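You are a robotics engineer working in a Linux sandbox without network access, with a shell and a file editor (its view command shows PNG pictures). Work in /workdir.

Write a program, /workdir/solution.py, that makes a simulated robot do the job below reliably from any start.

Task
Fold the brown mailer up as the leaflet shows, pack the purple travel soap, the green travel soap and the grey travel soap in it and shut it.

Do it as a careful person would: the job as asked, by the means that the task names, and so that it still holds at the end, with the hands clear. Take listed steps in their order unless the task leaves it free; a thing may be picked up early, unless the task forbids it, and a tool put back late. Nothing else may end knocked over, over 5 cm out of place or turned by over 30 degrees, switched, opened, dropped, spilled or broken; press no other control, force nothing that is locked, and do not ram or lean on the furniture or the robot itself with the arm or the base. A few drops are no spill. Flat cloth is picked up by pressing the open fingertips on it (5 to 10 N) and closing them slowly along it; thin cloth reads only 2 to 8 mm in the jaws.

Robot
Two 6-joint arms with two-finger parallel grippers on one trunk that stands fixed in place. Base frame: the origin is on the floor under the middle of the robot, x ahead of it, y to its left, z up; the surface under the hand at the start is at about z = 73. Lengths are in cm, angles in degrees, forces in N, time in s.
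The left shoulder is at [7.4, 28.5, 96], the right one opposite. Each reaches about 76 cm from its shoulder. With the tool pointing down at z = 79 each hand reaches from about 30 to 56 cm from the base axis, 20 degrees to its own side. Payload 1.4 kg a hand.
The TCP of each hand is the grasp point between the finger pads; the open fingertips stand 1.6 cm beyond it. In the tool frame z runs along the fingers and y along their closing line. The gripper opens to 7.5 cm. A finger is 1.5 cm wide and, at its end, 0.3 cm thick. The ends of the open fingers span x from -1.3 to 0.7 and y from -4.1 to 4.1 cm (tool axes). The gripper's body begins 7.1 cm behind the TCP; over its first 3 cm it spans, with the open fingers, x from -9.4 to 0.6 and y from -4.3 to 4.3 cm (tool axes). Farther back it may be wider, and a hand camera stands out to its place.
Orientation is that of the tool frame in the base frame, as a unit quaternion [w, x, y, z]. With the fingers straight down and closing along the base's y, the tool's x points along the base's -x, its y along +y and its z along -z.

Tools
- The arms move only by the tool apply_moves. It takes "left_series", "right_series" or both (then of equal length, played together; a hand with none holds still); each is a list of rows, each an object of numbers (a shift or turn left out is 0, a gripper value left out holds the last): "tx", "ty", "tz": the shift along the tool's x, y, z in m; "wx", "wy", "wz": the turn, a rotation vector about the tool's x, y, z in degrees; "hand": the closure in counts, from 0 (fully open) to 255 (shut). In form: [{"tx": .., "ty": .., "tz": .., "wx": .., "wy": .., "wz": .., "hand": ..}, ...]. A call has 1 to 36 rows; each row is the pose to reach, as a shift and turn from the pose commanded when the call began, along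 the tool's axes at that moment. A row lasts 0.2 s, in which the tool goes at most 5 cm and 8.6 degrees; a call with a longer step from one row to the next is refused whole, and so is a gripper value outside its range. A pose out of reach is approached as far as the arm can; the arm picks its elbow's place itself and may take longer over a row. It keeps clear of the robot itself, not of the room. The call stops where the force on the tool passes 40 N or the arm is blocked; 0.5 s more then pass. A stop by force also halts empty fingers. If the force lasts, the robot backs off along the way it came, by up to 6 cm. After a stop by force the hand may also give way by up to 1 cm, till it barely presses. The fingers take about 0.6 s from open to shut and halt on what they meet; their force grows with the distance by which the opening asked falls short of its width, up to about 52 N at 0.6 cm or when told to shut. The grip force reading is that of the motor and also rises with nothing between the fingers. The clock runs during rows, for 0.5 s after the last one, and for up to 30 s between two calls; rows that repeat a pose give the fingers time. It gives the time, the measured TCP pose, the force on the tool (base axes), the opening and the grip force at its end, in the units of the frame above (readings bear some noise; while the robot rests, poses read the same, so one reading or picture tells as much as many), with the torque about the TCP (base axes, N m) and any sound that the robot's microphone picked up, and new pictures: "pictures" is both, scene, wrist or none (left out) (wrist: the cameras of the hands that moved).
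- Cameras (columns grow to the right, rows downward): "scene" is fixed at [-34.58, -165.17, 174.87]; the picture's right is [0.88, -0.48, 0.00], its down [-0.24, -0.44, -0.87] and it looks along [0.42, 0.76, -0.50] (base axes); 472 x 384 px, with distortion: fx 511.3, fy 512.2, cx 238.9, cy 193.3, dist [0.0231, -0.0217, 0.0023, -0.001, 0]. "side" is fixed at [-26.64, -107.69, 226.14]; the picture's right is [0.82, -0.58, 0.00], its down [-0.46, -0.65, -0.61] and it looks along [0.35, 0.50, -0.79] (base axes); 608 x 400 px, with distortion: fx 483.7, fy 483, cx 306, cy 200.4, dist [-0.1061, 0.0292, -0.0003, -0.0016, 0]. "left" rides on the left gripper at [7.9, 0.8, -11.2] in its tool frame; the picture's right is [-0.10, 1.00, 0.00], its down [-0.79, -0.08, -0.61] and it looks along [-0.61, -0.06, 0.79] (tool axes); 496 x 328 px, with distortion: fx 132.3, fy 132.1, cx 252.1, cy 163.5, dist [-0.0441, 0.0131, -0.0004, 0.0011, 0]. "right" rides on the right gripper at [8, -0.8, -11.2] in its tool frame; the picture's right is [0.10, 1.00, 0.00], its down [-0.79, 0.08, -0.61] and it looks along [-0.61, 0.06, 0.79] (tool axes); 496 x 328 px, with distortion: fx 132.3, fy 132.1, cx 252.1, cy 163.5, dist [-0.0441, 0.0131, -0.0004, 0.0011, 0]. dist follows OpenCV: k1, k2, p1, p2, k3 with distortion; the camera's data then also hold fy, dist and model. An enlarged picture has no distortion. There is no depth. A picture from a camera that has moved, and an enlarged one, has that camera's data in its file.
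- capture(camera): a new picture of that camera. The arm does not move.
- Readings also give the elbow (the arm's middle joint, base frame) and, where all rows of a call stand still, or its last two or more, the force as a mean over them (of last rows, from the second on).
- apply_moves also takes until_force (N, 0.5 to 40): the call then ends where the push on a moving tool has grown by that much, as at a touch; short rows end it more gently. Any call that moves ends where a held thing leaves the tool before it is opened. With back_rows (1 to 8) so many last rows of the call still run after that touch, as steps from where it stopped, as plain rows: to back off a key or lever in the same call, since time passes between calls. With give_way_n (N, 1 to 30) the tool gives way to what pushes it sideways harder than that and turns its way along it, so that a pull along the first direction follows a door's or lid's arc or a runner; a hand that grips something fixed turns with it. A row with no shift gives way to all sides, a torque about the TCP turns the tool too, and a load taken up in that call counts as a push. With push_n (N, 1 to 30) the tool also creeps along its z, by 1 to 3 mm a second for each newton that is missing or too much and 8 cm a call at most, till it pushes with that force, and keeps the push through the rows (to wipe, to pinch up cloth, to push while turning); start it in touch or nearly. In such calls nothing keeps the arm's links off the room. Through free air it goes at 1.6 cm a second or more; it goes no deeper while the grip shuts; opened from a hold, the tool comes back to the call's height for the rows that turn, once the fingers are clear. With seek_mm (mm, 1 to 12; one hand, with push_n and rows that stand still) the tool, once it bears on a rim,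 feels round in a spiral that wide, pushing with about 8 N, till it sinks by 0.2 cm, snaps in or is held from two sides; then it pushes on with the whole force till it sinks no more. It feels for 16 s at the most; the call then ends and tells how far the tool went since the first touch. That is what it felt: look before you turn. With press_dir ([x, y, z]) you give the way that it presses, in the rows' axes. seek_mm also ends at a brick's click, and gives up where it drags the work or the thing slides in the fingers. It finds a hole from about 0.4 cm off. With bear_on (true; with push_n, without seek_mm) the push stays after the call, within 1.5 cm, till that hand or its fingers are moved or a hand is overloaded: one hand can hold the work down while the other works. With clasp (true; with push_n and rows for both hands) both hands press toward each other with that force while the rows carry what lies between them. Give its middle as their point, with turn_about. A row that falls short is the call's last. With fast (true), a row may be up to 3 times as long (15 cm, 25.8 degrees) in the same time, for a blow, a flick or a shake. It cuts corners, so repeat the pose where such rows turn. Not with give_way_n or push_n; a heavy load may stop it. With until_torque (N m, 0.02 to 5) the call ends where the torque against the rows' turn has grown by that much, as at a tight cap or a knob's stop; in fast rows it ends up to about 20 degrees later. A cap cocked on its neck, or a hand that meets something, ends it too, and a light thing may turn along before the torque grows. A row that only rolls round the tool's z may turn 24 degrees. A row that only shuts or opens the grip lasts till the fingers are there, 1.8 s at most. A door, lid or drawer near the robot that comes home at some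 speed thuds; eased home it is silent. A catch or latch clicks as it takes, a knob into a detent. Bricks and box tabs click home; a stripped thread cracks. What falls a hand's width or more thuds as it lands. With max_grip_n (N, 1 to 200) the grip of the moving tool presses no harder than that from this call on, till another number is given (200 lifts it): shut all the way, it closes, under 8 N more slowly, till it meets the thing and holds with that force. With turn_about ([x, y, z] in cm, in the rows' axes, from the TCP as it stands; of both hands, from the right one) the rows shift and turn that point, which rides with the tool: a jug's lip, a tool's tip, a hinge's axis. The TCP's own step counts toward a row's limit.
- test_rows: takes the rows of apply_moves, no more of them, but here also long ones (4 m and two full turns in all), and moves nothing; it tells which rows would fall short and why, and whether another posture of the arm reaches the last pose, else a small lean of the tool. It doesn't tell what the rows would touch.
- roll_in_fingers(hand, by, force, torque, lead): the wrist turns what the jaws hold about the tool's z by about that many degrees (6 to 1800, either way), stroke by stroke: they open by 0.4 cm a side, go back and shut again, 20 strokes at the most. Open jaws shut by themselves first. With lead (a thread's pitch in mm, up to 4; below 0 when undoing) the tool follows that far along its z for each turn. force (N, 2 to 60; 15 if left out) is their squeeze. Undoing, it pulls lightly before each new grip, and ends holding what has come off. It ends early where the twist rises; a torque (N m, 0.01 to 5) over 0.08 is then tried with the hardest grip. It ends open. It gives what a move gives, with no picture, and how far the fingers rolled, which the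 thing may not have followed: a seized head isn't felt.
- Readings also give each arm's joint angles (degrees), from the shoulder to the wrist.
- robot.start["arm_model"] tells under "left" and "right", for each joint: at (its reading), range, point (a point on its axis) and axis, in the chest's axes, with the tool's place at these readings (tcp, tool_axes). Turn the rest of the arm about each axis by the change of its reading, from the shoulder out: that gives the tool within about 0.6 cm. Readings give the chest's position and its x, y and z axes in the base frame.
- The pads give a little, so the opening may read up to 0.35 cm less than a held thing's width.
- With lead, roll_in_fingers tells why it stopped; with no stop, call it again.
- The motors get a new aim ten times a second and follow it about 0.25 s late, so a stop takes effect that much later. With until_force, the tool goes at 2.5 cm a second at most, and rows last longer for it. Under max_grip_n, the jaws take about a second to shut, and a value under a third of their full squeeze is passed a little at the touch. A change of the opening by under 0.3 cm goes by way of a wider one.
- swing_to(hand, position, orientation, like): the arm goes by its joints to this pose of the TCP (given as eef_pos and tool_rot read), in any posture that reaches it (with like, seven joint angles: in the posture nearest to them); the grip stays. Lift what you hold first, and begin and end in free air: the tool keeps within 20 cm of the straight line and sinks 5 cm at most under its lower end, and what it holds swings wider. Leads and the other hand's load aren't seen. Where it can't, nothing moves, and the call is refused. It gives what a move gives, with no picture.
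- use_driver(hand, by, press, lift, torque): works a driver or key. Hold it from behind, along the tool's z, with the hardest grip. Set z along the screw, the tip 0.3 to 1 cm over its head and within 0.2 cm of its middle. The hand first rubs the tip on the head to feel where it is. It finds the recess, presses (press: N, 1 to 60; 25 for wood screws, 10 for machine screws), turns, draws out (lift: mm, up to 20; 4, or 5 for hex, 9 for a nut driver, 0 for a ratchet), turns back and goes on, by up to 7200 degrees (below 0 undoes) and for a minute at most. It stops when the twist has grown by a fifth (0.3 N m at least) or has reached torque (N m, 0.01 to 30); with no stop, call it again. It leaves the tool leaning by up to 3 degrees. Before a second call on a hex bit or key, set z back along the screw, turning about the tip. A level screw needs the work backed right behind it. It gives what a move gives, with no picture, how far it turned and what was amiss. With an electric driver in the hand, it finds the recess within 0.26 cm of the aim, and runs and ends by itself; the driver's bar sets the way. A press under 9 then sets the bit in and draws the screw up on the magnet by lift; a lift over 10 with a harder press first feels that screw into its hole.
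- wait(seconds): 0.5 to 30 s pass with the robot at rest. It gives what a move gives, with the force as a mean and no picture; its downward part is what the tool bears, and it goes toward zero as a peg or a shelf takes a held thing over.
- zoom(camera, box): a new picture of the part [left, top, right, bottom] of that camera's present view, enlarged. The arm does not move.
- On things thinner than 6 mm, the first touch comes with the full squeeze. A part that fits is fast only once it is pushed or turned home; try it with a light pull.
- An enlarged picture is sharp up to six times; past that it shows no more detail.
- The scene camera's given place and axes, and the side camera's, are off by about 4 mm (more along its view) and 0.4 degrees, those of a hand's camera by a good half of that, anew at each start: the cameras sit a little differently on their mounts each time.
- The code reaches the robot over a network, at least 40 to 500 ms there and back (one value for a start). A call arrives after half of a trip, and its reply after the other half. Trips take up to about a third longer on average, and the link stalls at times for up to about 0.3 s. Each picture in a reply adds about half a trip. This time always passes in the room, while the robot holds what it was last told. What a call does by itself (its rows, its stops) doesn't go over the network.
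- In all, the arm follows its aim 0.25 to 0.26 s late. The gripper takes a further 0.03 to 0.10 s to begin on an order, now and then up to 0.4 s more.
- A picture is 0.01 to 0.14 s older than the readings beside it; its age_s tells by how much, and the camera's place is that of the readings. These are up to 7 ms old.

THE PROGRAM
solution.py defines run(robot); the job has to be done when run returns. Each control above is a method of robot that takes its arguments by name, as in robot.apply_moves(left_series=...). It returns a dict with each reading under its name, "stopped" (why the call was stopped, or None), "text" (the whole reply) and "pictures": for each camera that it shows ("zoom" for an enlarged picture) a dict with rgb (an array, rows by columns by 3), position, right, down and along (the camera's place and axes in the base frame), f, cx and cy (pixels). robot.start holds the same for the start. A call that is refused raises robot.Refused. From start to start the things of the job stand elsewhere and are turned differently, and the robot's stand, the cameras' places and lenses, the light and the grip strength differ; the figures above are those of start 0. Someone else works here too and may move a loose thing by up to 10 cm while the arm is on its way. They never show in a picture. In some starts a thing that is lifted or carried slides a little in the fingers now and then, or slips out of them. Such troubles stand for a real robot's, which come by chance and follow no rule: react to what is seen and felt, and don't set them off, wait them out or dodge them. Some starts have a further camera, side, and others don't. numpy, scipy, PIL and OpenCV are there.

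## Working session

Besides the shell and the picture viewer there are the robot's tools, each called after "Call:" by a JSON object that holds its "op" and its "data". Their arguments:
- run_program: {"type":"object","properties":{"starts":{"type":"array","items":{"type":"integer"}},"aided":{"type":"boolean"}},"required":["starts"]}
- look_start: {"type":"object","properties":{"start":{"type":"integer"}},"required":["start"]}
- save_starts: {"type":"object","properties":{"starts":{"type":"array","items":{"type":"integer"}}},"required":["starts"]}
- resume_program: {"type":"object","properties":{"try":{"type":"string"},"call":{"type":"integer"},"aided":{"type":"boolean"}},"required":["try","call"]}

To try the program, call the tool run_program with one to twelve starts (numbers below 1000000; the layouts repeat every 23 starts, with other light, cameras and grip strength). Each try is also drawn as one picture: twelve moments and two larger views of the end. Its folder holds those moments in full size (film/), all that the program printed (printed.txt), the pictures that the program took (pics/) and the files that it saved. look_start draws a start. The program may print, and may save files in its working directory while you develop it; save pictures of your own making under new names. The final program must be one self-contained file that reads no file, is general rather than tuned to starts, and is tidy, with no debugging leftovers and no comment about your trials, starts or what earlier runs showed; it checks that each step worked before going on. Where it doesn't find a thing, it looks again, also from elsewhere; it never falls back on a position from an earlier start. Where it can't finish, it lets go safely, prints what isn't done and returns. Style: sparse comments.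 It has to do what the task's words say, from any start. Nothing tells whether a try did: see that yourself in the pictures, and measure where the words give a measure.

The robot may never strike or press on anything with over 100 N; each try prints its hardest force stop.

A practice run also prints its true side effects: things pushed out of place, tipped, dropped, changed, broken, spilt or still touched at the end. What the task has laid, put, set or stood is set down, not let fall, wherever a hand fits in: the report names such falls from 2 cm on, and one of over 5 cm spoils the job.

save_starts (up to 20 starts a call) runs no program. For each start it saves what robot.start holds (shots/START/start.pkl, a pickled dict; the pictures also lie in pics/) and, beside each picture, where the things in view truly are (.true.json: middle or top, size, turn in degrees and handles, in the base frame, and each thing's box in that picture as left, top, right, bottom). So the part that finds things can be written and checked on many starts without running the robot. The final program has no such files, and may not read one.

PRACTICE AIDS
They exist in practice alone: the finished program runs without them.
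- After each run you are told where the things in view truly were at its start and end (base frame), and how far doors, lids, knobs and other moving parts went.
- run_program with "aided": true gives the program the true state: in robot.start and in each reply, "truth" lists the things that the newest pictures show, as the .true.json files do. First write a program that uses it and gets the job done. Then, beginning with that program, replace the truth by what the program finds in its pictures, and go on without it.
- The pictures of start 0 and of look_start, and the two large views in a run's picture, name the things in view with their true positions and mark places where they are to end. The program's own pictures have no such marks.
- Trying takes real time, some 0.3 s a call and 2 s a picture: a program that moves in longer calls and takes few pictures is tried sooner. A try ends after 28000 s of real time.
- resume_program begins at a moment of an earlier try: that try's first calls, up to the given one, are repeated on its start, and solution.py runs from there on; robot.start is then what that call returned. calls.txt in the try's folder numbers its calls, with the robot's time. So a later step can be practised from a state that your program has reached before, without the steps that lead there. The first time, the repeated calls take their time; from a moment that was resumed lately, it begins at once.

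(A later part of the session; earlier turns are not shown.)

View /workdir/runs/137_start186/film.png

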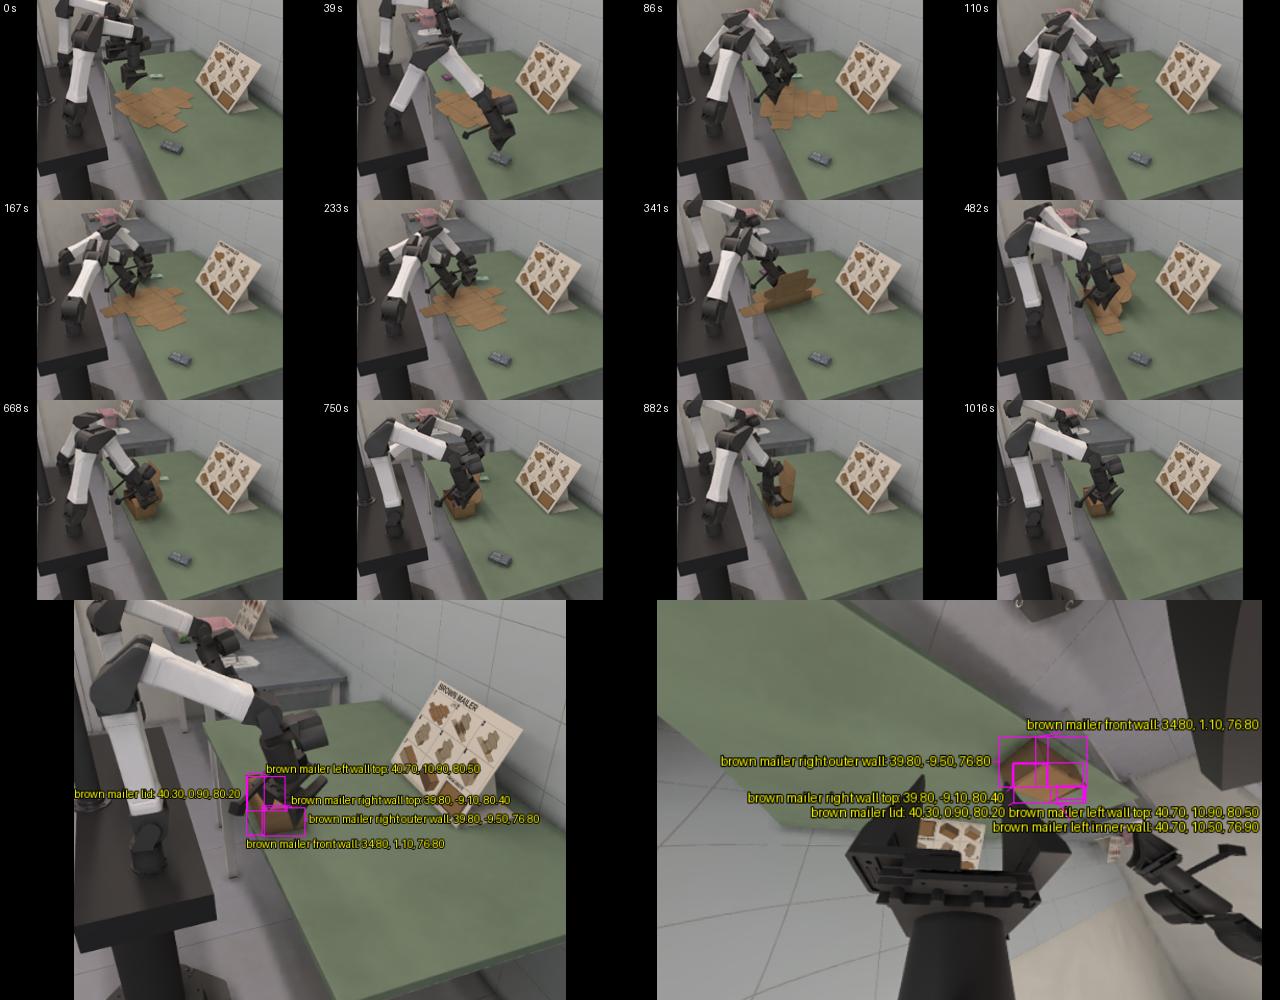

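```bash
cd /workdir && cmp solution.py runs/137_start186/solution.py && echo same; grep -nE "note\(|mark\(|truth|open\(|pickle|imwrite|print\(|#" solution.py; sed -n 1,620p solution.py
```

```text
same
175:# The blank in its own frame: x to the right, y towards the lid, z up from the table.
303:# Ranges of log(red / green), log(blue / green) and log(green), each less that of the table.
2048:        print('%s: %s' % (name.replace('_', ' '), trouble))
2066:        print('Not done:', ', '.join(todo).replace('_', ' '))
2068:        print('The mailer is folded, packed and shut.')
"""Folds the mailer, packs the three soaps in it and shuts it.

Lengths are in cm, angles in degrees, forces in N. The mailer is tracked by fitting the edges of a folding
model to the pictures; the same fit learns how far the soft arms and the cameras are from their readings.
"""
import re
from copy import copy
from functools import lru_cache
from types import SimpleNamespace
import numpy as np
import cv2
from scipy.spatial.transform import Rotation as Rot
from scipy.ndimage import gaussian_filter, map_coordinates
from scipy.spatial.distance import cdist

SIDES = ('left', 'right')
UP = np.array([0.0, 0.0, 1.0])
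TABLE = 73.0
JOINT_STIFFNESS = np.array([80.0, 80, 80, 10, 10, 10])
MOST_GIVE = 10.5, 18.0


def unit(v):
    v = np.asarray(v, float)
    return v / np.linalg.norm(v)


def cross(a, b):
    return np.array([a[1] * b[2] - a[2] * b[1], a[2] * b[0] - a[0] * b[2], a[0] * b[1] - a[1] * b[0]], float)


def rot(axis, deg):
    return cv2.Rodrigues(unit(axis) * np.radians(deg))[0]


def pose(p=(0, 0, 0), R=np.eye(3)):
    T = np.eye(4)
    T[:3, :3] = R
    T[:3, 3] = p
    return T


def inv(T):
    return pose(-T[:3, :3].T @ T[:3, 3], T[:3, :3].T)


def apply(T, pts):
    return np.asarray(pts, float) @ T[:3, :3].T + T[:3, 3]


def rotvec(R):
    return Rot.from_matrix(R).as_rotvec(degrees=True)


def turn(point, axis, deg):
    R = rot(axis, deg)
    return pose(np.asarray(point, float) - R @ np.asarray(point, float), R)


def blend(A, B, s):
    R = A[:3, :3] @ Rot.from_rotvec(s * rotvec(A[:3, :3].T @ B[:3, :3]), degrees=True).as_matrix()
    return pose(A[:3, 3] + s * (B[:3, 3] - A[:3, 3]), R)


def gap(A, B):
    return np.linalg.norm(A[:3, 3] - B[:3, 3]), np.linalg.norm(rotvec(A[:3, :3].T @ B[:3, :3]))


def axes(z, x):
    z = unit(z)
    x = unit(np.asarray(x, float) - z * np.dot(x, z))
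    return np.column_stack([x, cross(z, x), z])


def read_pose(reply, side):
    w, x, y, z = reply[side + '_tool_rot']
    return pose(reply[side + '_eef_pos'], Rot.from_quat([x, y, z, w]).as_matrix())


class Arm:
    """Closed-form kinematics of one arm, from the model that the robot reports."""

    def __init__(self, start, side):
        m = start['arm_model'][side]
        chest = pose(start['chest position'], np.array(start['chest axes']).T)
        pts = apply(chest, m['point'])
        ax = np.array(m['axis']) @ chest[:3, :3].T
        tool = chest @ pose(m['tcp'], np.array(m['tool_axes']).T)
        q = m['at']
        self.base = np.array([pts[0][0], pts[0][1], pts[1][2]])
        self.offset = np.linalg.norm((pts[1] - pts[0])[:2])
        self.upper = np.linalg.norm(pts[3] - pts[1])
        self.fore = np.linalg.norm(pts[4] - pts[3])
        wrist = pts[5] + unit(ax[5]) * np.dot(pts[6] - pts[5], unit(ax[5]))
        self.link = np.linalg.norm(wrist - pts[4])
        self.wrist = apply(inv(tool), wrist)
        f = pts[4] - pts[3]
        self.crank = q[1] + q[3] - np.degrees(np.arctan2(np.linalg.norm(f[:2]), f[2]))
        self.range = np.array([m['range'][i] for i in (0, 1, 3, 4, 5, 6)])
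        self.usual = np.array([-30 * np.sign(self.base[1]), 35, 90, 35, 90, 0])

    def solve(self, T):
        """Joint angles, the margin to the nearest limit (degrees), and the joints' places."""
        w = apply(T, self.wrist)
        d = w - self.base
        yaw = np.arctan2(d[1], d[0])
        out = np.array([np.cos(yaw), np.sin(yaw), 0.0])
        lat = np.array([-out[1], out[0], 0.0])
        z = T[:3, 2]
        side = np.degrees(np.arcsin(np.clip(z @ lat, -1, 1)))
        pitch = np.arctan2(z @ out, z[2]) % (2 * np.pi)
        along = out * np.sin(pitch) + UP * np.cos(pitch)
        k = cross(lat, along)
        roll = np.degrees(np.arctan2(-T[:3, 1] @ k, T[:3, 0] @ k))
        p4 = w - self.link * along
        shoulder = self.base + self.offset * out
        r, h = (p4 - shoulder) @ out, (p4 - shoulder)[2]
        span = np.hypot(r, h)
        c = (span ** 2 - self.upper ** 2 - self.fore ** 2) / (2 * self.upper * self.fore)
        bend = np.arccos(np.clip(c, -1, 1))
        a = np.arctan2(r, h) - np.arctan2(self.fore * np.sin(bend), self.upper + self.fore * np.cos(bend))
        q2, q3 = np.degrees(a), np.degrees(bend) + self.crank
        q = np.array([np.degrees(yaw), q2, q3, np.degrees(pitch) - q2 - q3, 90 - side, roll])
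        margin = min(np.min(q - self.range[:, 0]), np.min(self.range[:, 1] - q),
                     (self.upper + self.fore - 0.5 - span) * 4)
        elbow = shoulder + self.upper * (out * np.sin(a) + UP * np.cos(a))
        return q, margin, np.array([shoulder, elbow, p4, w])

    def within(self, T):
        """T, or a pose near it that keeps off the joints' limits and the arm's full stretch."""
        q, margin, _ = self.solve(T)
        if margin > 1:
            return T
        low = self.range[:, 0] + 1
        low[2] = self.crank + 12
        return self.bent(T, np.clip(q, low, self.range[:, 1] - 1) - q)

    def screws(self, T):
        """A point on each joint's axis, and that axis, with the tool at T."""
        q, _, (shoulder, elbow, p4, w) = self.solve(T)
        a = np.radians(q[0])
        lat = np.array([-np.sin(a), np.cos(a), 0.0])
        return [(self.base, UP), (shoulder, lat), (elbow, lat), (p4, lat),
                (w, cross(lat, unit(w - p4))), (w, T[:3, 2])]

    def bent(self, T, degrees):
        """The tool's pose after the joints have turned on from T by these angles."""
        for (p, a), d in list(zip(self.screws(T), degrees))[::-1]:
            T = turn(p, a, d) @ T
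        return T

    def levers(self, T, point):
        return np.array([cross(a, apply(T, point) - p) / 100 for p, a in self.screws(T)])

    def pressing(self, T, point, force, most=MOST_GIVE):
        """The command under which the soft joints rest at T while that tool point exerts the force."""
        give = np.degrees(self.levers(T, point) @ force / JOINT_STIFFNESS)
        return self.bent(T, give / max(1, *np.divide(gap(T, self.bent(T, give)), most)))

    def stiffness(self, T, point):
        """Newtons per centimetre by which that tool point is pushed aside."""
        levers = self.levers(T, point)
        return np.linalg.inv(100 * levers.T / JOINT_STIFFNESS @ levers)

    def error_terms(self, T):
        """How offset, sag and gear error of each joint enter its true angle."""
        q, _, (shoulder, elbow, p4, w) = self.solve(T)
        masses = [(1.2, (shoulder + elbow) / 2), (1.0, (elbow + p4) / 2), (0.45, (p4 + w) / 2), (0.4, w),
                  (0.75, apply(T, [-4, 0, -9.5]))]
        load = [sum(m * 0.098 * cross(UP, c - p) @ a for m, c in masses[max(i - 1, 0):])
                for i, (p, a) in enumerate(self.screws(T))]
        return np.hstack([np.eye(6), np.diag(load / np.array([1, 5, 5, 1, 1, 1])), np.diag(np.radians(q - self.usual))])


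# The blank in its own frame: x to the right, y towards the lid, z up from the table.
CARD = 0.3
HALF_OUTLINES = {
    'base': (None, None, [(10.33, -5.4), (10.33, 5.4)]),
    'front': ('base', (0, -5.4), [(10.0, -12.68), (10.0, -5.4)]),
    'back': ('base', (0, 5.4), [(10.0, 5.4), (10.0, 12.68)]),
    'lid': ('back', (0, 12.68), [(9.22, 12.68), (9.22, 23.18)]),
    'tuck': ('lid', (0, 23.18), [(8.72, 23.18), (8.72, 27.7), (8.55, 28.55), (8.05, 29.3), (7.3, 29.8), (6.4, 29.98)]),
}
SIDE_OUTLINES = {
    'outer': ('base', 10.33, [(10.33, -5.55), (17.63, -5.55), (17.63, 5.55), (10.33, 5.55)]),
    'top': ('outer', 17.63, [(17.63, -5.2), (18.33, -5.2), (18.33, 5.2), (17.63, 5.2)]),
    'inner': ('top', 18.33, [(18.33, -5.18), (25.45, -4.9), (25.45, 4.9), (18.33, 5.18)]),
    'ear_f': ('front', 10.0, [(10.0, -12.52), (12.5, -12.35), (14.95, -10.95), (14.95, -6.1), (14.55, -5.72), (10.0, -5.72)]),
    'ear_b': ('back', 10.0, [(10.0, 5.72), (14.55, 5.72), (14.95, 6.1), (14.95, 10.95), (12.5, 12.35), (10.0, 12.52)]),
    'wing': ('lid', 9.22, [(9.22, 13.0), (10.3, 13.2), (11.4, 13.7), (12.8, 14.7), (14.2, 16.0), (15.55, 17.5),
                           (15.55, 20.35), (9.22, 22.6)]),
}
SIGN = {'R': 1, 'L': -1}


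def build_panels():
    panels = {}
    for name, (parent, pivot, half) in HALF_OUTLINES.items():
        outline = half + [(-x, y) for x, y in half[::-1]]
        panels[name] = (parent, pivot and np.array([*pivot, CARD / 2]), pivot and unit([0, pivot[1], 0]), np.array(outline))
    for s, k in SIGN.items():
        for name, (parent, x, outline) in SIDE_OUTLINES.items():
            parent = parent + s if parent in SIDE_OUTLINES else parent
            outline = np.array(outline)[::k] * [k, 1]
            panels[name + s] = (parent, np.array([k * x, 0, CARD / 2]), np.array([k, 0.0, 0]), outline)
    return panels


PANELS = build_panels()
HINGES = [n for n in PANELS if n != 'base']
FLAT = {n: 0.0 for n in HINGES}


def panel_frames(angles):
    """For each panel, the transform from its place in the flat blank to its place when folded."""
    frames = {'base': np.eye(4)}
    for name in HINGES:
        parent, pivot, out, _ = PANELS[name]
        frames[name] = frames[parent] @ turn(pivot, np.cross(out, UP), angles[name])
    return frames


def beyond(outline, xy):
    """How far the points lie outside a convex outline."""
    e = np.roll(outline, -1, 0) - outline
    n = np.column_stack([e[:, 1], -e[:, 0]]) / np.linalg.norm(e, axis=1)[:, None]
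    return np.max(xy[..., :2] @ n.T - np.sum(outline * n, 1), axis=-1)


def inside(outline, xy, margin=0.0):
    return beyond(outline, xy) < margin


def distance(outlines, xy):
    return np.min([beyond(o, xy) for o in outlines] + [np.full(xy.shape[:-1], 99.0)], 0)


def hull(points):
    return cv2.convexHull(np.array(points, np.float32)[:, :2].copy())[:, 0].astype(float)


def disc(middle, radius):
    return hull([middle[:2] + radius * np.array([np.cos(a), np.sin(a)]) for a in np.arange(16) * np.pi / 8])


def footprints(frames):
    return [hull([apply(F, [x, y, z]) for x, y in p[3] for z in (0, CARD)]) for F, p in zip(frames, PANELS.values())]


SHELF = np.array([-10, -40, 80.5]), np.array([15.5, 40, 86.5])


@lru_cache(maxsize=None)
def hand_spheres(width):
    """Spheres (x, y, z, radius) that fill the gripper, in the tool frame."""
    out = []
    for z in (1.4, 0.8, 0.1, -0.7, -1.6, -2.6, -3.8, -5.2, -6.6):
        r = np.interp(-z, [-1.6, 1.3, 5.3], [0.16, 0.38, 1.15])
        heel = np.interp(-z, [-1.6, 2.7, 4.2], [-0.45, -4.6, -9.2])
        for x in np.linspace(0.75 - r, heel + r, 2 + int((0.7 - heel - 2 * r) / (0.4 + r))):
            out += [(x, k * (width / 2 + r), z, r) for k in (1, -1)]
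    out += [(x, y, -8.6, 1.4) for x in np.linspace(-8, -0.5, 5) for y in np.linspace(-2.9, 2.9, 4)]
    out += [(-4.4, 0, z, 3.0) for z in (-11, -13.5, -16, -18.5)] + [(-8, 0, -11.5, 1.6)]
    out += [(x, 0, -12, 0.9) for x in (-0.5, 1.2, 2.9, 4.6, 6.2)] + [(8.3, 0, -11.7, 2.2)]
    return np.array(out)


def arm_spheres(arm, T, width):
    """Spheres that fill the hand and its arm, in the base frame, and the margin to the joint limits."""
    _, margin, (shoulder, elbow, p4, w) = arm.solve(T)
    hand = hand_spheres(round(float(width), 1))
    lat = np.cross(UP, unit((w - arm.base) * [1, 1, 0]))
    motor = np.cross(lat, unit(w - p4))
    links = [(*(w - d * motor), 3.2) for d in (4, 7)] + [(*p4, 3.8), (*(p4 + w) / 2, 3.5)]
    links += [(*(p4 + s * (elbow - p4)), 3.6) for s in np.linspace(0.15, 1, 6)]
    links += [(*(elbow + s * (shoulder - elbow)), 4.0) for s in (0.2, 0.4, 0.6)]
    return np.vstack([np.column_stack([apply(T, hand[:, :3]), hand[:, 3]]), links]), margin


def block_distance(spheres, low, high):
    d = np.maximum(low - spheres[:, :3], spheres[:, :3] - high)
    return np.linalg.norm(np.maximum(d, 0), axis=1) + np.minimum(d.max(1), 0) - spheres[:, 3]


def mutual_distance(a, b):
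    return np.min(cdist(a[:, :3], b[:, :3]) - a[:, 3:] - b[:, 3])


def panel_distance(spheres, frame, outline):
    p = apply(inv(frame), spheres[:, :3])
    e = np.roll(outline, -1, 0) - outline
    d = p[:, None, :2] - outline
    t = np.clip(np.sum(d * e, 2) / np.sum(e * e, 1), 0, 1)
    side = np.linalg.norm(d - t[..., None] * e, axis=2).min(1) * ~inside(outline, p[:, :2])
    return np.hypot(side, p[:, 2] - CARD / 2) - CARD / 2 - spheres[:, 3]


def prism_distance(spheres, outline, height):
    aside, above = beyond(outline, spheres), spheres[:, 2] - TABLE - height
    return np.min(np.hypot(aside.clip(0), above.clip(0)) - spheres[:, 3])


# Ranges of log(red / green), log(blue / green) and log(green), each less that of the table.
COLOURS = {
    'table': [(-0.1, 0.08), (-0.12, 0.09), (-0.9, 0.4)],
    'card': [(0.17, 0.6), (-0.4, 0.03), (-1.5, 0.6)],
    'purple': [(0.17, 0.9), (0.22, 0.9), (-1.2, 0.7)],
    'green': [(-0.12, 0.1), (-0.03, 0.2), (0.14, 1)],
    'grey': [(-0.03, 0.18), (0.12, 0.35), (-0.6, 0.9)],
}


def build_edges(step=0.6):
    points, outward, owner = [], [], []
    for i, (_, _, _, outline) in enumerate(PANELS.values()):
        for a, b in zip(outline, np.roll(outline, -1, 0)):
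            count = max(1, int(np.linalg.norm(b - a) / step))
            for s in (np.arange(count) + 0.5) / count:
                points.append([*(a + s * (b - a)), CARD / 2])
                outward.append(unit([(b - a)[1], (a - b)[0], 0]))
                owner.append(i)
    return np.array(points), np.array(outward), np.array(owner)


def build_lineage():
    carried = np.zeros((len(PANELS), len(HINGES)))
    for i, name in enumerate(PANELS):
        while name != 'base':
            carried[i, HINGES.index(name)] = 1
            name = PANELS[name][0]
    return carried


def build_patches(step=2.4):
    xy = np.mgrid[-24:24.1:step, -11.4:30:step].reshape(2, -1).T
    owner, which = np.nonzero([inside(p[3], xy, -0.2) for p in PANELS.values()])
    return np.pad(xy[which], ((0, 0), (0, 1))), owner


def spread(frames, points, owner):
    """Where points of the flat blank lie, with its panels at these frames."""
    return np.einsum('nij,nj->ni', frames[owner, :3, :3], points) + frames[owner, :3, 3]


EDGE_POINTS, EDGE_OUTWARD, EDGE_OWNER = build_edges()
PATCHES = build_patches()
LINEAGE = build_lineage()
CUT = distance([p[3] for p in PANELS.values()], EDGE_POINTS + 0.05 * EDGE_OUTWARD) > 0


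def likeness(kind, colours):
    """From 0 to 1: how like that kind of thing the colours are."""
    low, high = np.array(COLOURS[kind], float).T[..., None]
    return np.clip(0.5 + np.min(np.minimum(colours - low, high - colours) / [[0.05], [0.05], [0.12]], 0), 0, 1)


def small_pose(x):
    return pose(x[3:6], cv2.Rodrigues(np.radians(x[:3]))[0])


def twist(point, axis):
    return np.radians(np.r_[axis, cross(point, axis)])


def frame_twists(T):
    """The twists of a degree about, and a centimetre along, each axis of the frame."""
    return np.column_stack([twist(T[:3, 3], a) for a in T[:3, :3].T] + [np.r_[0, 0, 0, a] for a in T[:3, :3].T])


def first_hit(eye, points, frames):
    """For the ray through each point: how far on it meets card (1 = at the point), and on which panel."""
    depth, which = np.full(len(points), np.inf), np.full(len(points), -1)
    for i, (frame, (_, _, _, outline)) in enumerate(zip(frames, PANELS.values())):
        back = inv(frame)
        o = apply(back, eye)
        d = apply(back, points) - o
        t = (CARD / 2 - o[2]) / np.where(abs(d[:, 2]) < 1e-9, 1e-9, d[:, 2])
        hit = (t > 0) & (t < depth) & inside(outline, o[:2] + t[:, None] * d[:, :2], 0.12)
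        depth[hit], which[hit] = t[hit], i
    return depth, which


class View:
    """One picture, with the camera's pose as far as it is known."""

    def __init__(self, name, picture, reading, spheres, tint=None):
        self.name, self.picture, self.reading, self.spheres = name, picture, reading, spheres
        self.jitter = np.zeros(6)
        u, _, v = np.linalg.svd(np.column_stack([picture[k] for k in ('right', 'down', 'along')]))
        self.pose = self.given = pose(picture['position'], u @ v)
        r, g, b = np.log(gaussian_filter(picture['rgb'].astype(np.float32), (0.7, 0.7, 0)) + 3).transpose(2, 0, 1)
        self.size = np.array(g.shape[::-1])
        self.colours = np.array([r - g, b - g, g])
        self.tint = self.table_tint() if tint is None else tint
        self.colours -= self.tint[:, None, None]
        self.brown = (self.colours[0] - 0.5 * self.colours[1]) / 0.38

    def table_tint(self):
        """The table's colour in this camera. All colours are then reckoned from it."""
        points = np.mgrid[20:80, -60:60, TABLE:TABLE + 1].reshape(3, -1).T
        colours = self.colours_at(points[self.clear(points)])
        green = (colours[0] < 0.08) & (colours[1] < -0.09)
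        return np.median(colours[:, green], axis=1) if green.sum() > 50 else np.array([-0.09, -0.22, 4.85])

    def colours_at(self, points):
        uv = self.project(points)
        return np.array([self.sample(c, uv) for c in self.colours])

    def project(self, points):
        c = self.picture
        d = apply(inv(self.pose), points)
        z = np.maximum(d[..., 2], 0.3 * np.linalg.norm(d, axis=-1))
        x, y = d[..., 0] / z, d[..., 1] / z
        k1, k2, p1, p2, k3 = c.get('dist', np.zeros(5))
        r = x * x + y * y
        g = 1 + k1 * r + k2 * r * r + k3 * r ** 3
        return np.stack([c['cx'] + c['f'] * (x * g + 2 * p1 * x * y + p2 * (r + 2 * x * x)),
                         c['cy'] + c.get('fy', c['f']) * (y * g + p1 * (r + 2 * y * y) + 2 * p2 * x * y)], -1)

    def shows(self, points, border=3):
        uv = self.project(points)
        d = apply(inv(self.pose), points)
        return np.all((uv > border) & (uv < self.size - 1 - border), -1) & (d[..., 2] > 0.3 * np.linalg.norm(d, axis=-1))

    def sample(self, image, uv):
        return map_coordinates(image, [uv[..., 1], uv[..., 0]], order=1, mode='nearest')

    def clear(self, points):
        """Which of the points are in the picture and not behind the robot."""
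        eye = self.pose[:3, 3]
        c = self.spheres[:, :3] - eye
        keep = np.linalg.norm(c, axis=1) > self.spheres[:, 3] + 3.5
        c, r = c[keep].astype(np.float32), self.spheres[keep, 3] + 0.25
        shown = self.shows(points)
        ray = points[shown] - eye
        span = np.linalg.norm(ray, axis=1)[:, None]
        along = (ray / span).astype(np.float32) @ c.T
        behind = np.any((along > np.sqrt(np.sum(c * c, 1) - r * r).astype(np.float32)) & (along < span), 1)
        t = (np.array(SHELF)[:, None] - eye) / np.where(ray == 0, 1e-9, ray)
        shown[shown] = ~behind & (t.min(0).max(1).clip(0) > t.max(0).min(1).clip(None, 1))
        return shown

    def edges(self, frames, which=slice(None)):
        """The mailer's edges that this view should show."""
        eye, owner = self.pose[:3, 3], EDGE_OWNER[which]
        F = frames[owner]
        X = spread(frames, EDGE_POINTS[which], owner)
        out = np.einsum('nij,nj->ni', F[:, :3, :3], EDGE_OUTWARD[which])
        face = F[:, :3, 2]
        span = np.linalg.norm(X - eye, axis=1)
        across = np.cross(np.cross(face, out), X - eye)
        across /= np.linalg.norm(across, axis=1)[:, None]
        across *= np.where(np.sum(across * out, 1) < 0, -1, 1)[:, None]
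        depth, _ = first_hit(eye, X - 0.05 * out, frames)
        keep = self.clear(X) & ((1 - depth) * span < 0.45)
        X, face, across, owner, out = X[keep], face[keep], across[keep], owner[keep], out[keep]
        X = X + face * (CARD / 2 * np.clip(np.sum(face * across, 1) * 4, -1, 1))[:, None]
        free = np.all([first_hit(eye, X + d * across, frames)[1] < 0 for d in (0.3, 0.7)], 0)
        uv = self.project(X)
        tangent = self.project(X + 0.05 * np.cross(face, out)) - uv
        normal = tangent[:, ::-1] * [1, -1] / np.linalg.norm(tangent, axis=1)[:, None].clip(1e-9)
        scale = np.sum((self.project(X + 0.05 * across) - uv) * normal, 1) / 0.05
        return dict(X=X, across=across, owner=owner, free=free, uv=uv, step=normal * scale[:, None], pixel=1 / abs(scale))

    def contrast(self, e):
        """How well the picture bears these edges out, by its changes of light and colour across them."""
        pitch = np.maximum(0.07, 0.8 * e['pixel'])[:, None]
        across = (np.arange(-7, 5) * pitch)[..., None] * e['step'][:, None]
        side = e['step'][:, ::-1] * [1, -1]
        uv = e['uv'][:, None, None] + across[:, :, None] + np.array([-0.3, 0, 0.3])[:, None] * side[:, None, None]
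        light, brown = (self.sample(image, uv).mean(2) for image in (self.colours[2], self.brown))
        change = (abs(light[:, 3:] - light[:, :-3]) + 0.3 * abs(brown[:, 3:] - brown[:, :-3])).max(1)
        card = brown[:, :4].max(1) > 0.65
        return 0.6 * np.sum((np.clip(change / 0.1, 0, 2) * card - 1) * np.minimum(1, 0.12 / e['pixel']))

    def match(self, e, reach):
        """How far across each edge the picture shows it (cm), and how clearly."""
        reach = np.maximum(reach, 2.5 * e['pixel'])
        pitch = np.maximum(reach / 24, 0.6 * e['pixel'])
        s = np.arange(-30, 31) * pitch[:, None]
        uv = e['uv'][:, None] + s[..., None] * e['step'][:, None]
        brown, lit = self.sample(self.brown, uv), self.sample(self.colours[2], uv[:, 12:]) > -0.75
        score = (brown[:, 4:-8] - brown[:, 8:-4]) * (brown[:, :-12] > 0.65) * (brown[:, 12:] < brown[:, :-12] - 0.5)
        score *= e['free'][:, None] * lit
        s = s[:, 6:-6]
        best = np.argmax(np.minimum(score, 0.6) * (1.2 - (s / reach[:, None]) ** 2).clip(0), 1)[:, None]
        near = score * (abs(np.arange(s.shape[1]) - best) <= 4)
        peak = near.max(1)
        weight = (near - 0.5 * peak[:, None]).clip(0) + 1e-12
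        return np.sum(weight * s, 1) / weight.sum(1), (peak > 0.16) * 1.0


class Sight:
    """Keeps the mailer's pose, its fold angles and the errors of arms and cameras, and fits them to pictures."""

    def __init__(self, arms):
        self.arms = arms
        arm = [2.5, 2.5, 2, 2.5, 2.5, 3] + [0.6] * 6 + [0.5] * 6 + [0.25] * 6
        self.slots = {'left': slice(0, 24), 'right': slice(24, 48), 'scene': slice(48, 54), 'side': slice(54, 60)}
        self.errors = np.zeros(60)
        self.cover = np.diag(np.square(arm * 2 + [0.4, 0.4, 0.4, 0.4, 0.4, 0.8] * 2))
        self.local = {side: np.zeros(6) for side in SIDES}
        self.box = np.eye(4)
        self.angles = dict(FLAT)

    def true(self, side, reading):
        arm = self.arms[side]
        return arm.bent(reading, arm.error_terms(reading) @ self.errors[self.slots[side]][:18] + self.local[side])

    def aim(self, side, T):
        reading = T
        for _ in range(3):
            reading = reading @ inv(self.true(side, reading)) @ T
        return reading

    def frames(self, box=None, angles=None):
        return (self.box if box is None else box) @ np.array(list(panel_frames(angles or self.angles).values()))

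    def place(self, view, errors=None, jitter=None):
        """Sets the view's pose; gives its twists for the lasting errors and for the passing ones."""
        x = (self.errors if errors is None else errors)[self.slots[view.name]]
        jitter = view.jitter if jitter is None else jitter
        if view.reading is None:
            view.pose = view.given @ small_pose(x + 0.1 * jitter)
            return frame_twists(view.pose), 0.1 * frame_twists(view.pose)
        arm = self.arms[view.name]
        terms = arm.error_terms(view.reading)
        view.pose = arm.bent(view.reading, terms @ x[:18] + jitter) @ inv(view.reading) @ view.given @ small_pose(x[18:])
        joints = np.column_stack([twist(*s) for s in arm.screws(view.reading)])
        return np.hstack([joints @ terms, frame_twists(view.pose)]), joints

    def fit(self, views, slide, doubts, box=None, angles=None):
        """Fits the edges in the views. slide: doubt of the box's place (cm); doubts: of the folds (degrees)."""
        box0, angles0 = (self.box if box is None else box), angles or self.angles
        size = 79 + 6 * len(views)
        prior = np.diag(1 / np.r_[np.ones(60), slide * 4, slide, slide, [doubts.get(h, 1.0) for h in HINGES],
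                                  [0.3] * 6 * len(views)] ** 2)
        prior[:60, :60] = np.linalg.inv(self.cover)
        u, cover, doubt = np.zeros(size), np.linalg.inv(prior), np.linalg.inv(prior)
        for shrink in (1, 0.7, 0.5, 0.3, 0.2, 0.1, 0.05, 0, 0):
            box = box0 @ small_pose(np.r_[0, 0, u[60:63], 0])
            angles = {h: angles0[h] + d for h, d in zip(HINGES, u[63:79])}
            frames = self.frames(box, angles)
            hinges = np.column_stack([twist(apply(F, p), F[:3, :3] @ cross(o, UP))
                                      for F, (_, p, o, _) in zip(frames[1:], list(PANELS.values())[1:])])
            parts = []
            for i, view in enumerate(views):
                lasting, passing = self.place(view, self.errors + u[:60], u[79 + 6 * i:85 + 6 * i])
                e = view.edges(frames)
                w = np.hstack([np.cross(e['X'], e['across']), e['across']])
                J = np.zeros((len(w), size))
                J[:, self.slots[view.name]] = -w @ lasting
                J[:, 79 + 6 * i:85 + 6 * i] = -w @ passing
                J[:, 60:63] = w @ frame_twists(box)[:, 2:5]
                J[:, 63:79] = w @ hinges * LINEAGE[e['owner']]
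                reach = 0.3 + 2.2 * np.sqrt(np.sum(J @ (shrink ** 2 * doubt + cover * (shrink < 1)) * J, 1)).clip(0, 2)
                offset, clear = view.match(e, reach)
                parts.append((J, offset, clear, reach, 0.1 + e['pixel'], e['free']))
            J, offset, clear, reach, noise, free = map(np.concatenate, zip(*parts))
            step = np.zeros(size)
            for soft in (0.6, 0.35, 0.25):
                weight = clear / noise ** 2 / (1 + ((offset - J @ step) / (soft * reach)) ** 2) ** 2
                cover = np.linalg.inv(prior + J.T * weight @ J)
                step = cover @ (J.T @ (weight * offset) - prior @ u)
            u += step
        good = (clear > 0) & (abs(offset - J @ step) < 0.06 + noise * 0.6)
        return SimpleNamespace(
            box=box0 @ small_pose(np.r_[0, 0, u[60:63], 0]), angles={h: angles0[h] + d for h, d in zip(HINGES, u[63:79])},
            errors=self.errors + u[:60], cover=cover[:60, :60], jitters=list(zip(views, u[79:].reshape(-1, 6))),
            good=int(good.sum()), share=good[free].mean() if free.any() else 0.0)

    def scan(self, views, fit, hinge):
        """The angle of this fold, from all that it can have, whose edges the views show best."""
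        moved = LINEAGE[EDGE_OWNER, HINGES.index(hinge)] * CUT > 0
        tries = np.r_[fit.angles[hinge], -45:(125 if hinge.startswith(('ear', 'wing', 'tuck', 'inner')) else 95):3]
        score = [sum(view.contrast(view.edges(frames, moved)) for view in views)
                 for frames in (self.frames(fit.box, {**fit.angles, hinge: angle}) for angle in tries)]
        score = score - np.minimum(abs(tries - tries[0]) / 3, 5)
        return tries[score.argmax()]

    def search(self, views):
        """The mailer's rough pose anywhere on the table, from where the views show card."""
        shape = spread(self.frames(np.eye(4)), *PATCHES)
        low, step = np.array([-15, -70, TABLE]), np.array([1.25, 1.25, 3])
        cells = np.array([90, 113, round(shape[:, 2].max() / 3) + 1])
        points = low + step * np.indices(cells).reshape(3, -1).T
        votes = np.zeros(len(points))
        for view in views:
            self.place(view)
            seen = view.clear(points)
            votes[seen] += 2 * likeness('card', view.colours_at(points[seen])) - 1
        votes = gaussian_filter(votes.reshape(cells), (1, 1, 0))
        places = np.mgrid[20:62:1.25, -36:36:1.25, TABLE:TABLE + 1].reshape(3, -1).T
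        found = []
        for yaw in range(0, 360, 6):
            index = np.round((places[:, None] + shape @ rot(UP, yaw).T - low) / step).astype(int).clip(0, cells - 1)
            score = votes[tuple(index.T)].mean(0)
            found.append((score.max(), yaw, *places[score.argmax()]))
        _, yaw, *place = max(found)
        return pose(place, rot(UP, yaw))

    def accept(self, fit):
        self.box, self.angles, self.errors = fit.box, fit.angles, fit.errors
        self.cover = fit.cover + 1e-4 * np.eye(60)
        for view, jitter in fit.jitters:
            view.jitter = self.local[view.name] = jitter
            self.place(view)


SOAP = np.array([9.1, 5.0, 1.8])
SOAPS = ('purple', 'green', 'grey')


def from_above(views, points, kinds):
    """For each kind, how much the points look like it (-1 to 1; 0 if unseen). Sharper views count more."""
    flat = points.reshape(-1, 3)
    total, weights = np.zeros((len(kinds), len(flat))), np.full(len(flat), 1e-9)
    for view in views:
        seen = view.clear(flat)
        ray = view.pose[:3, 3] - flat[seen]
```

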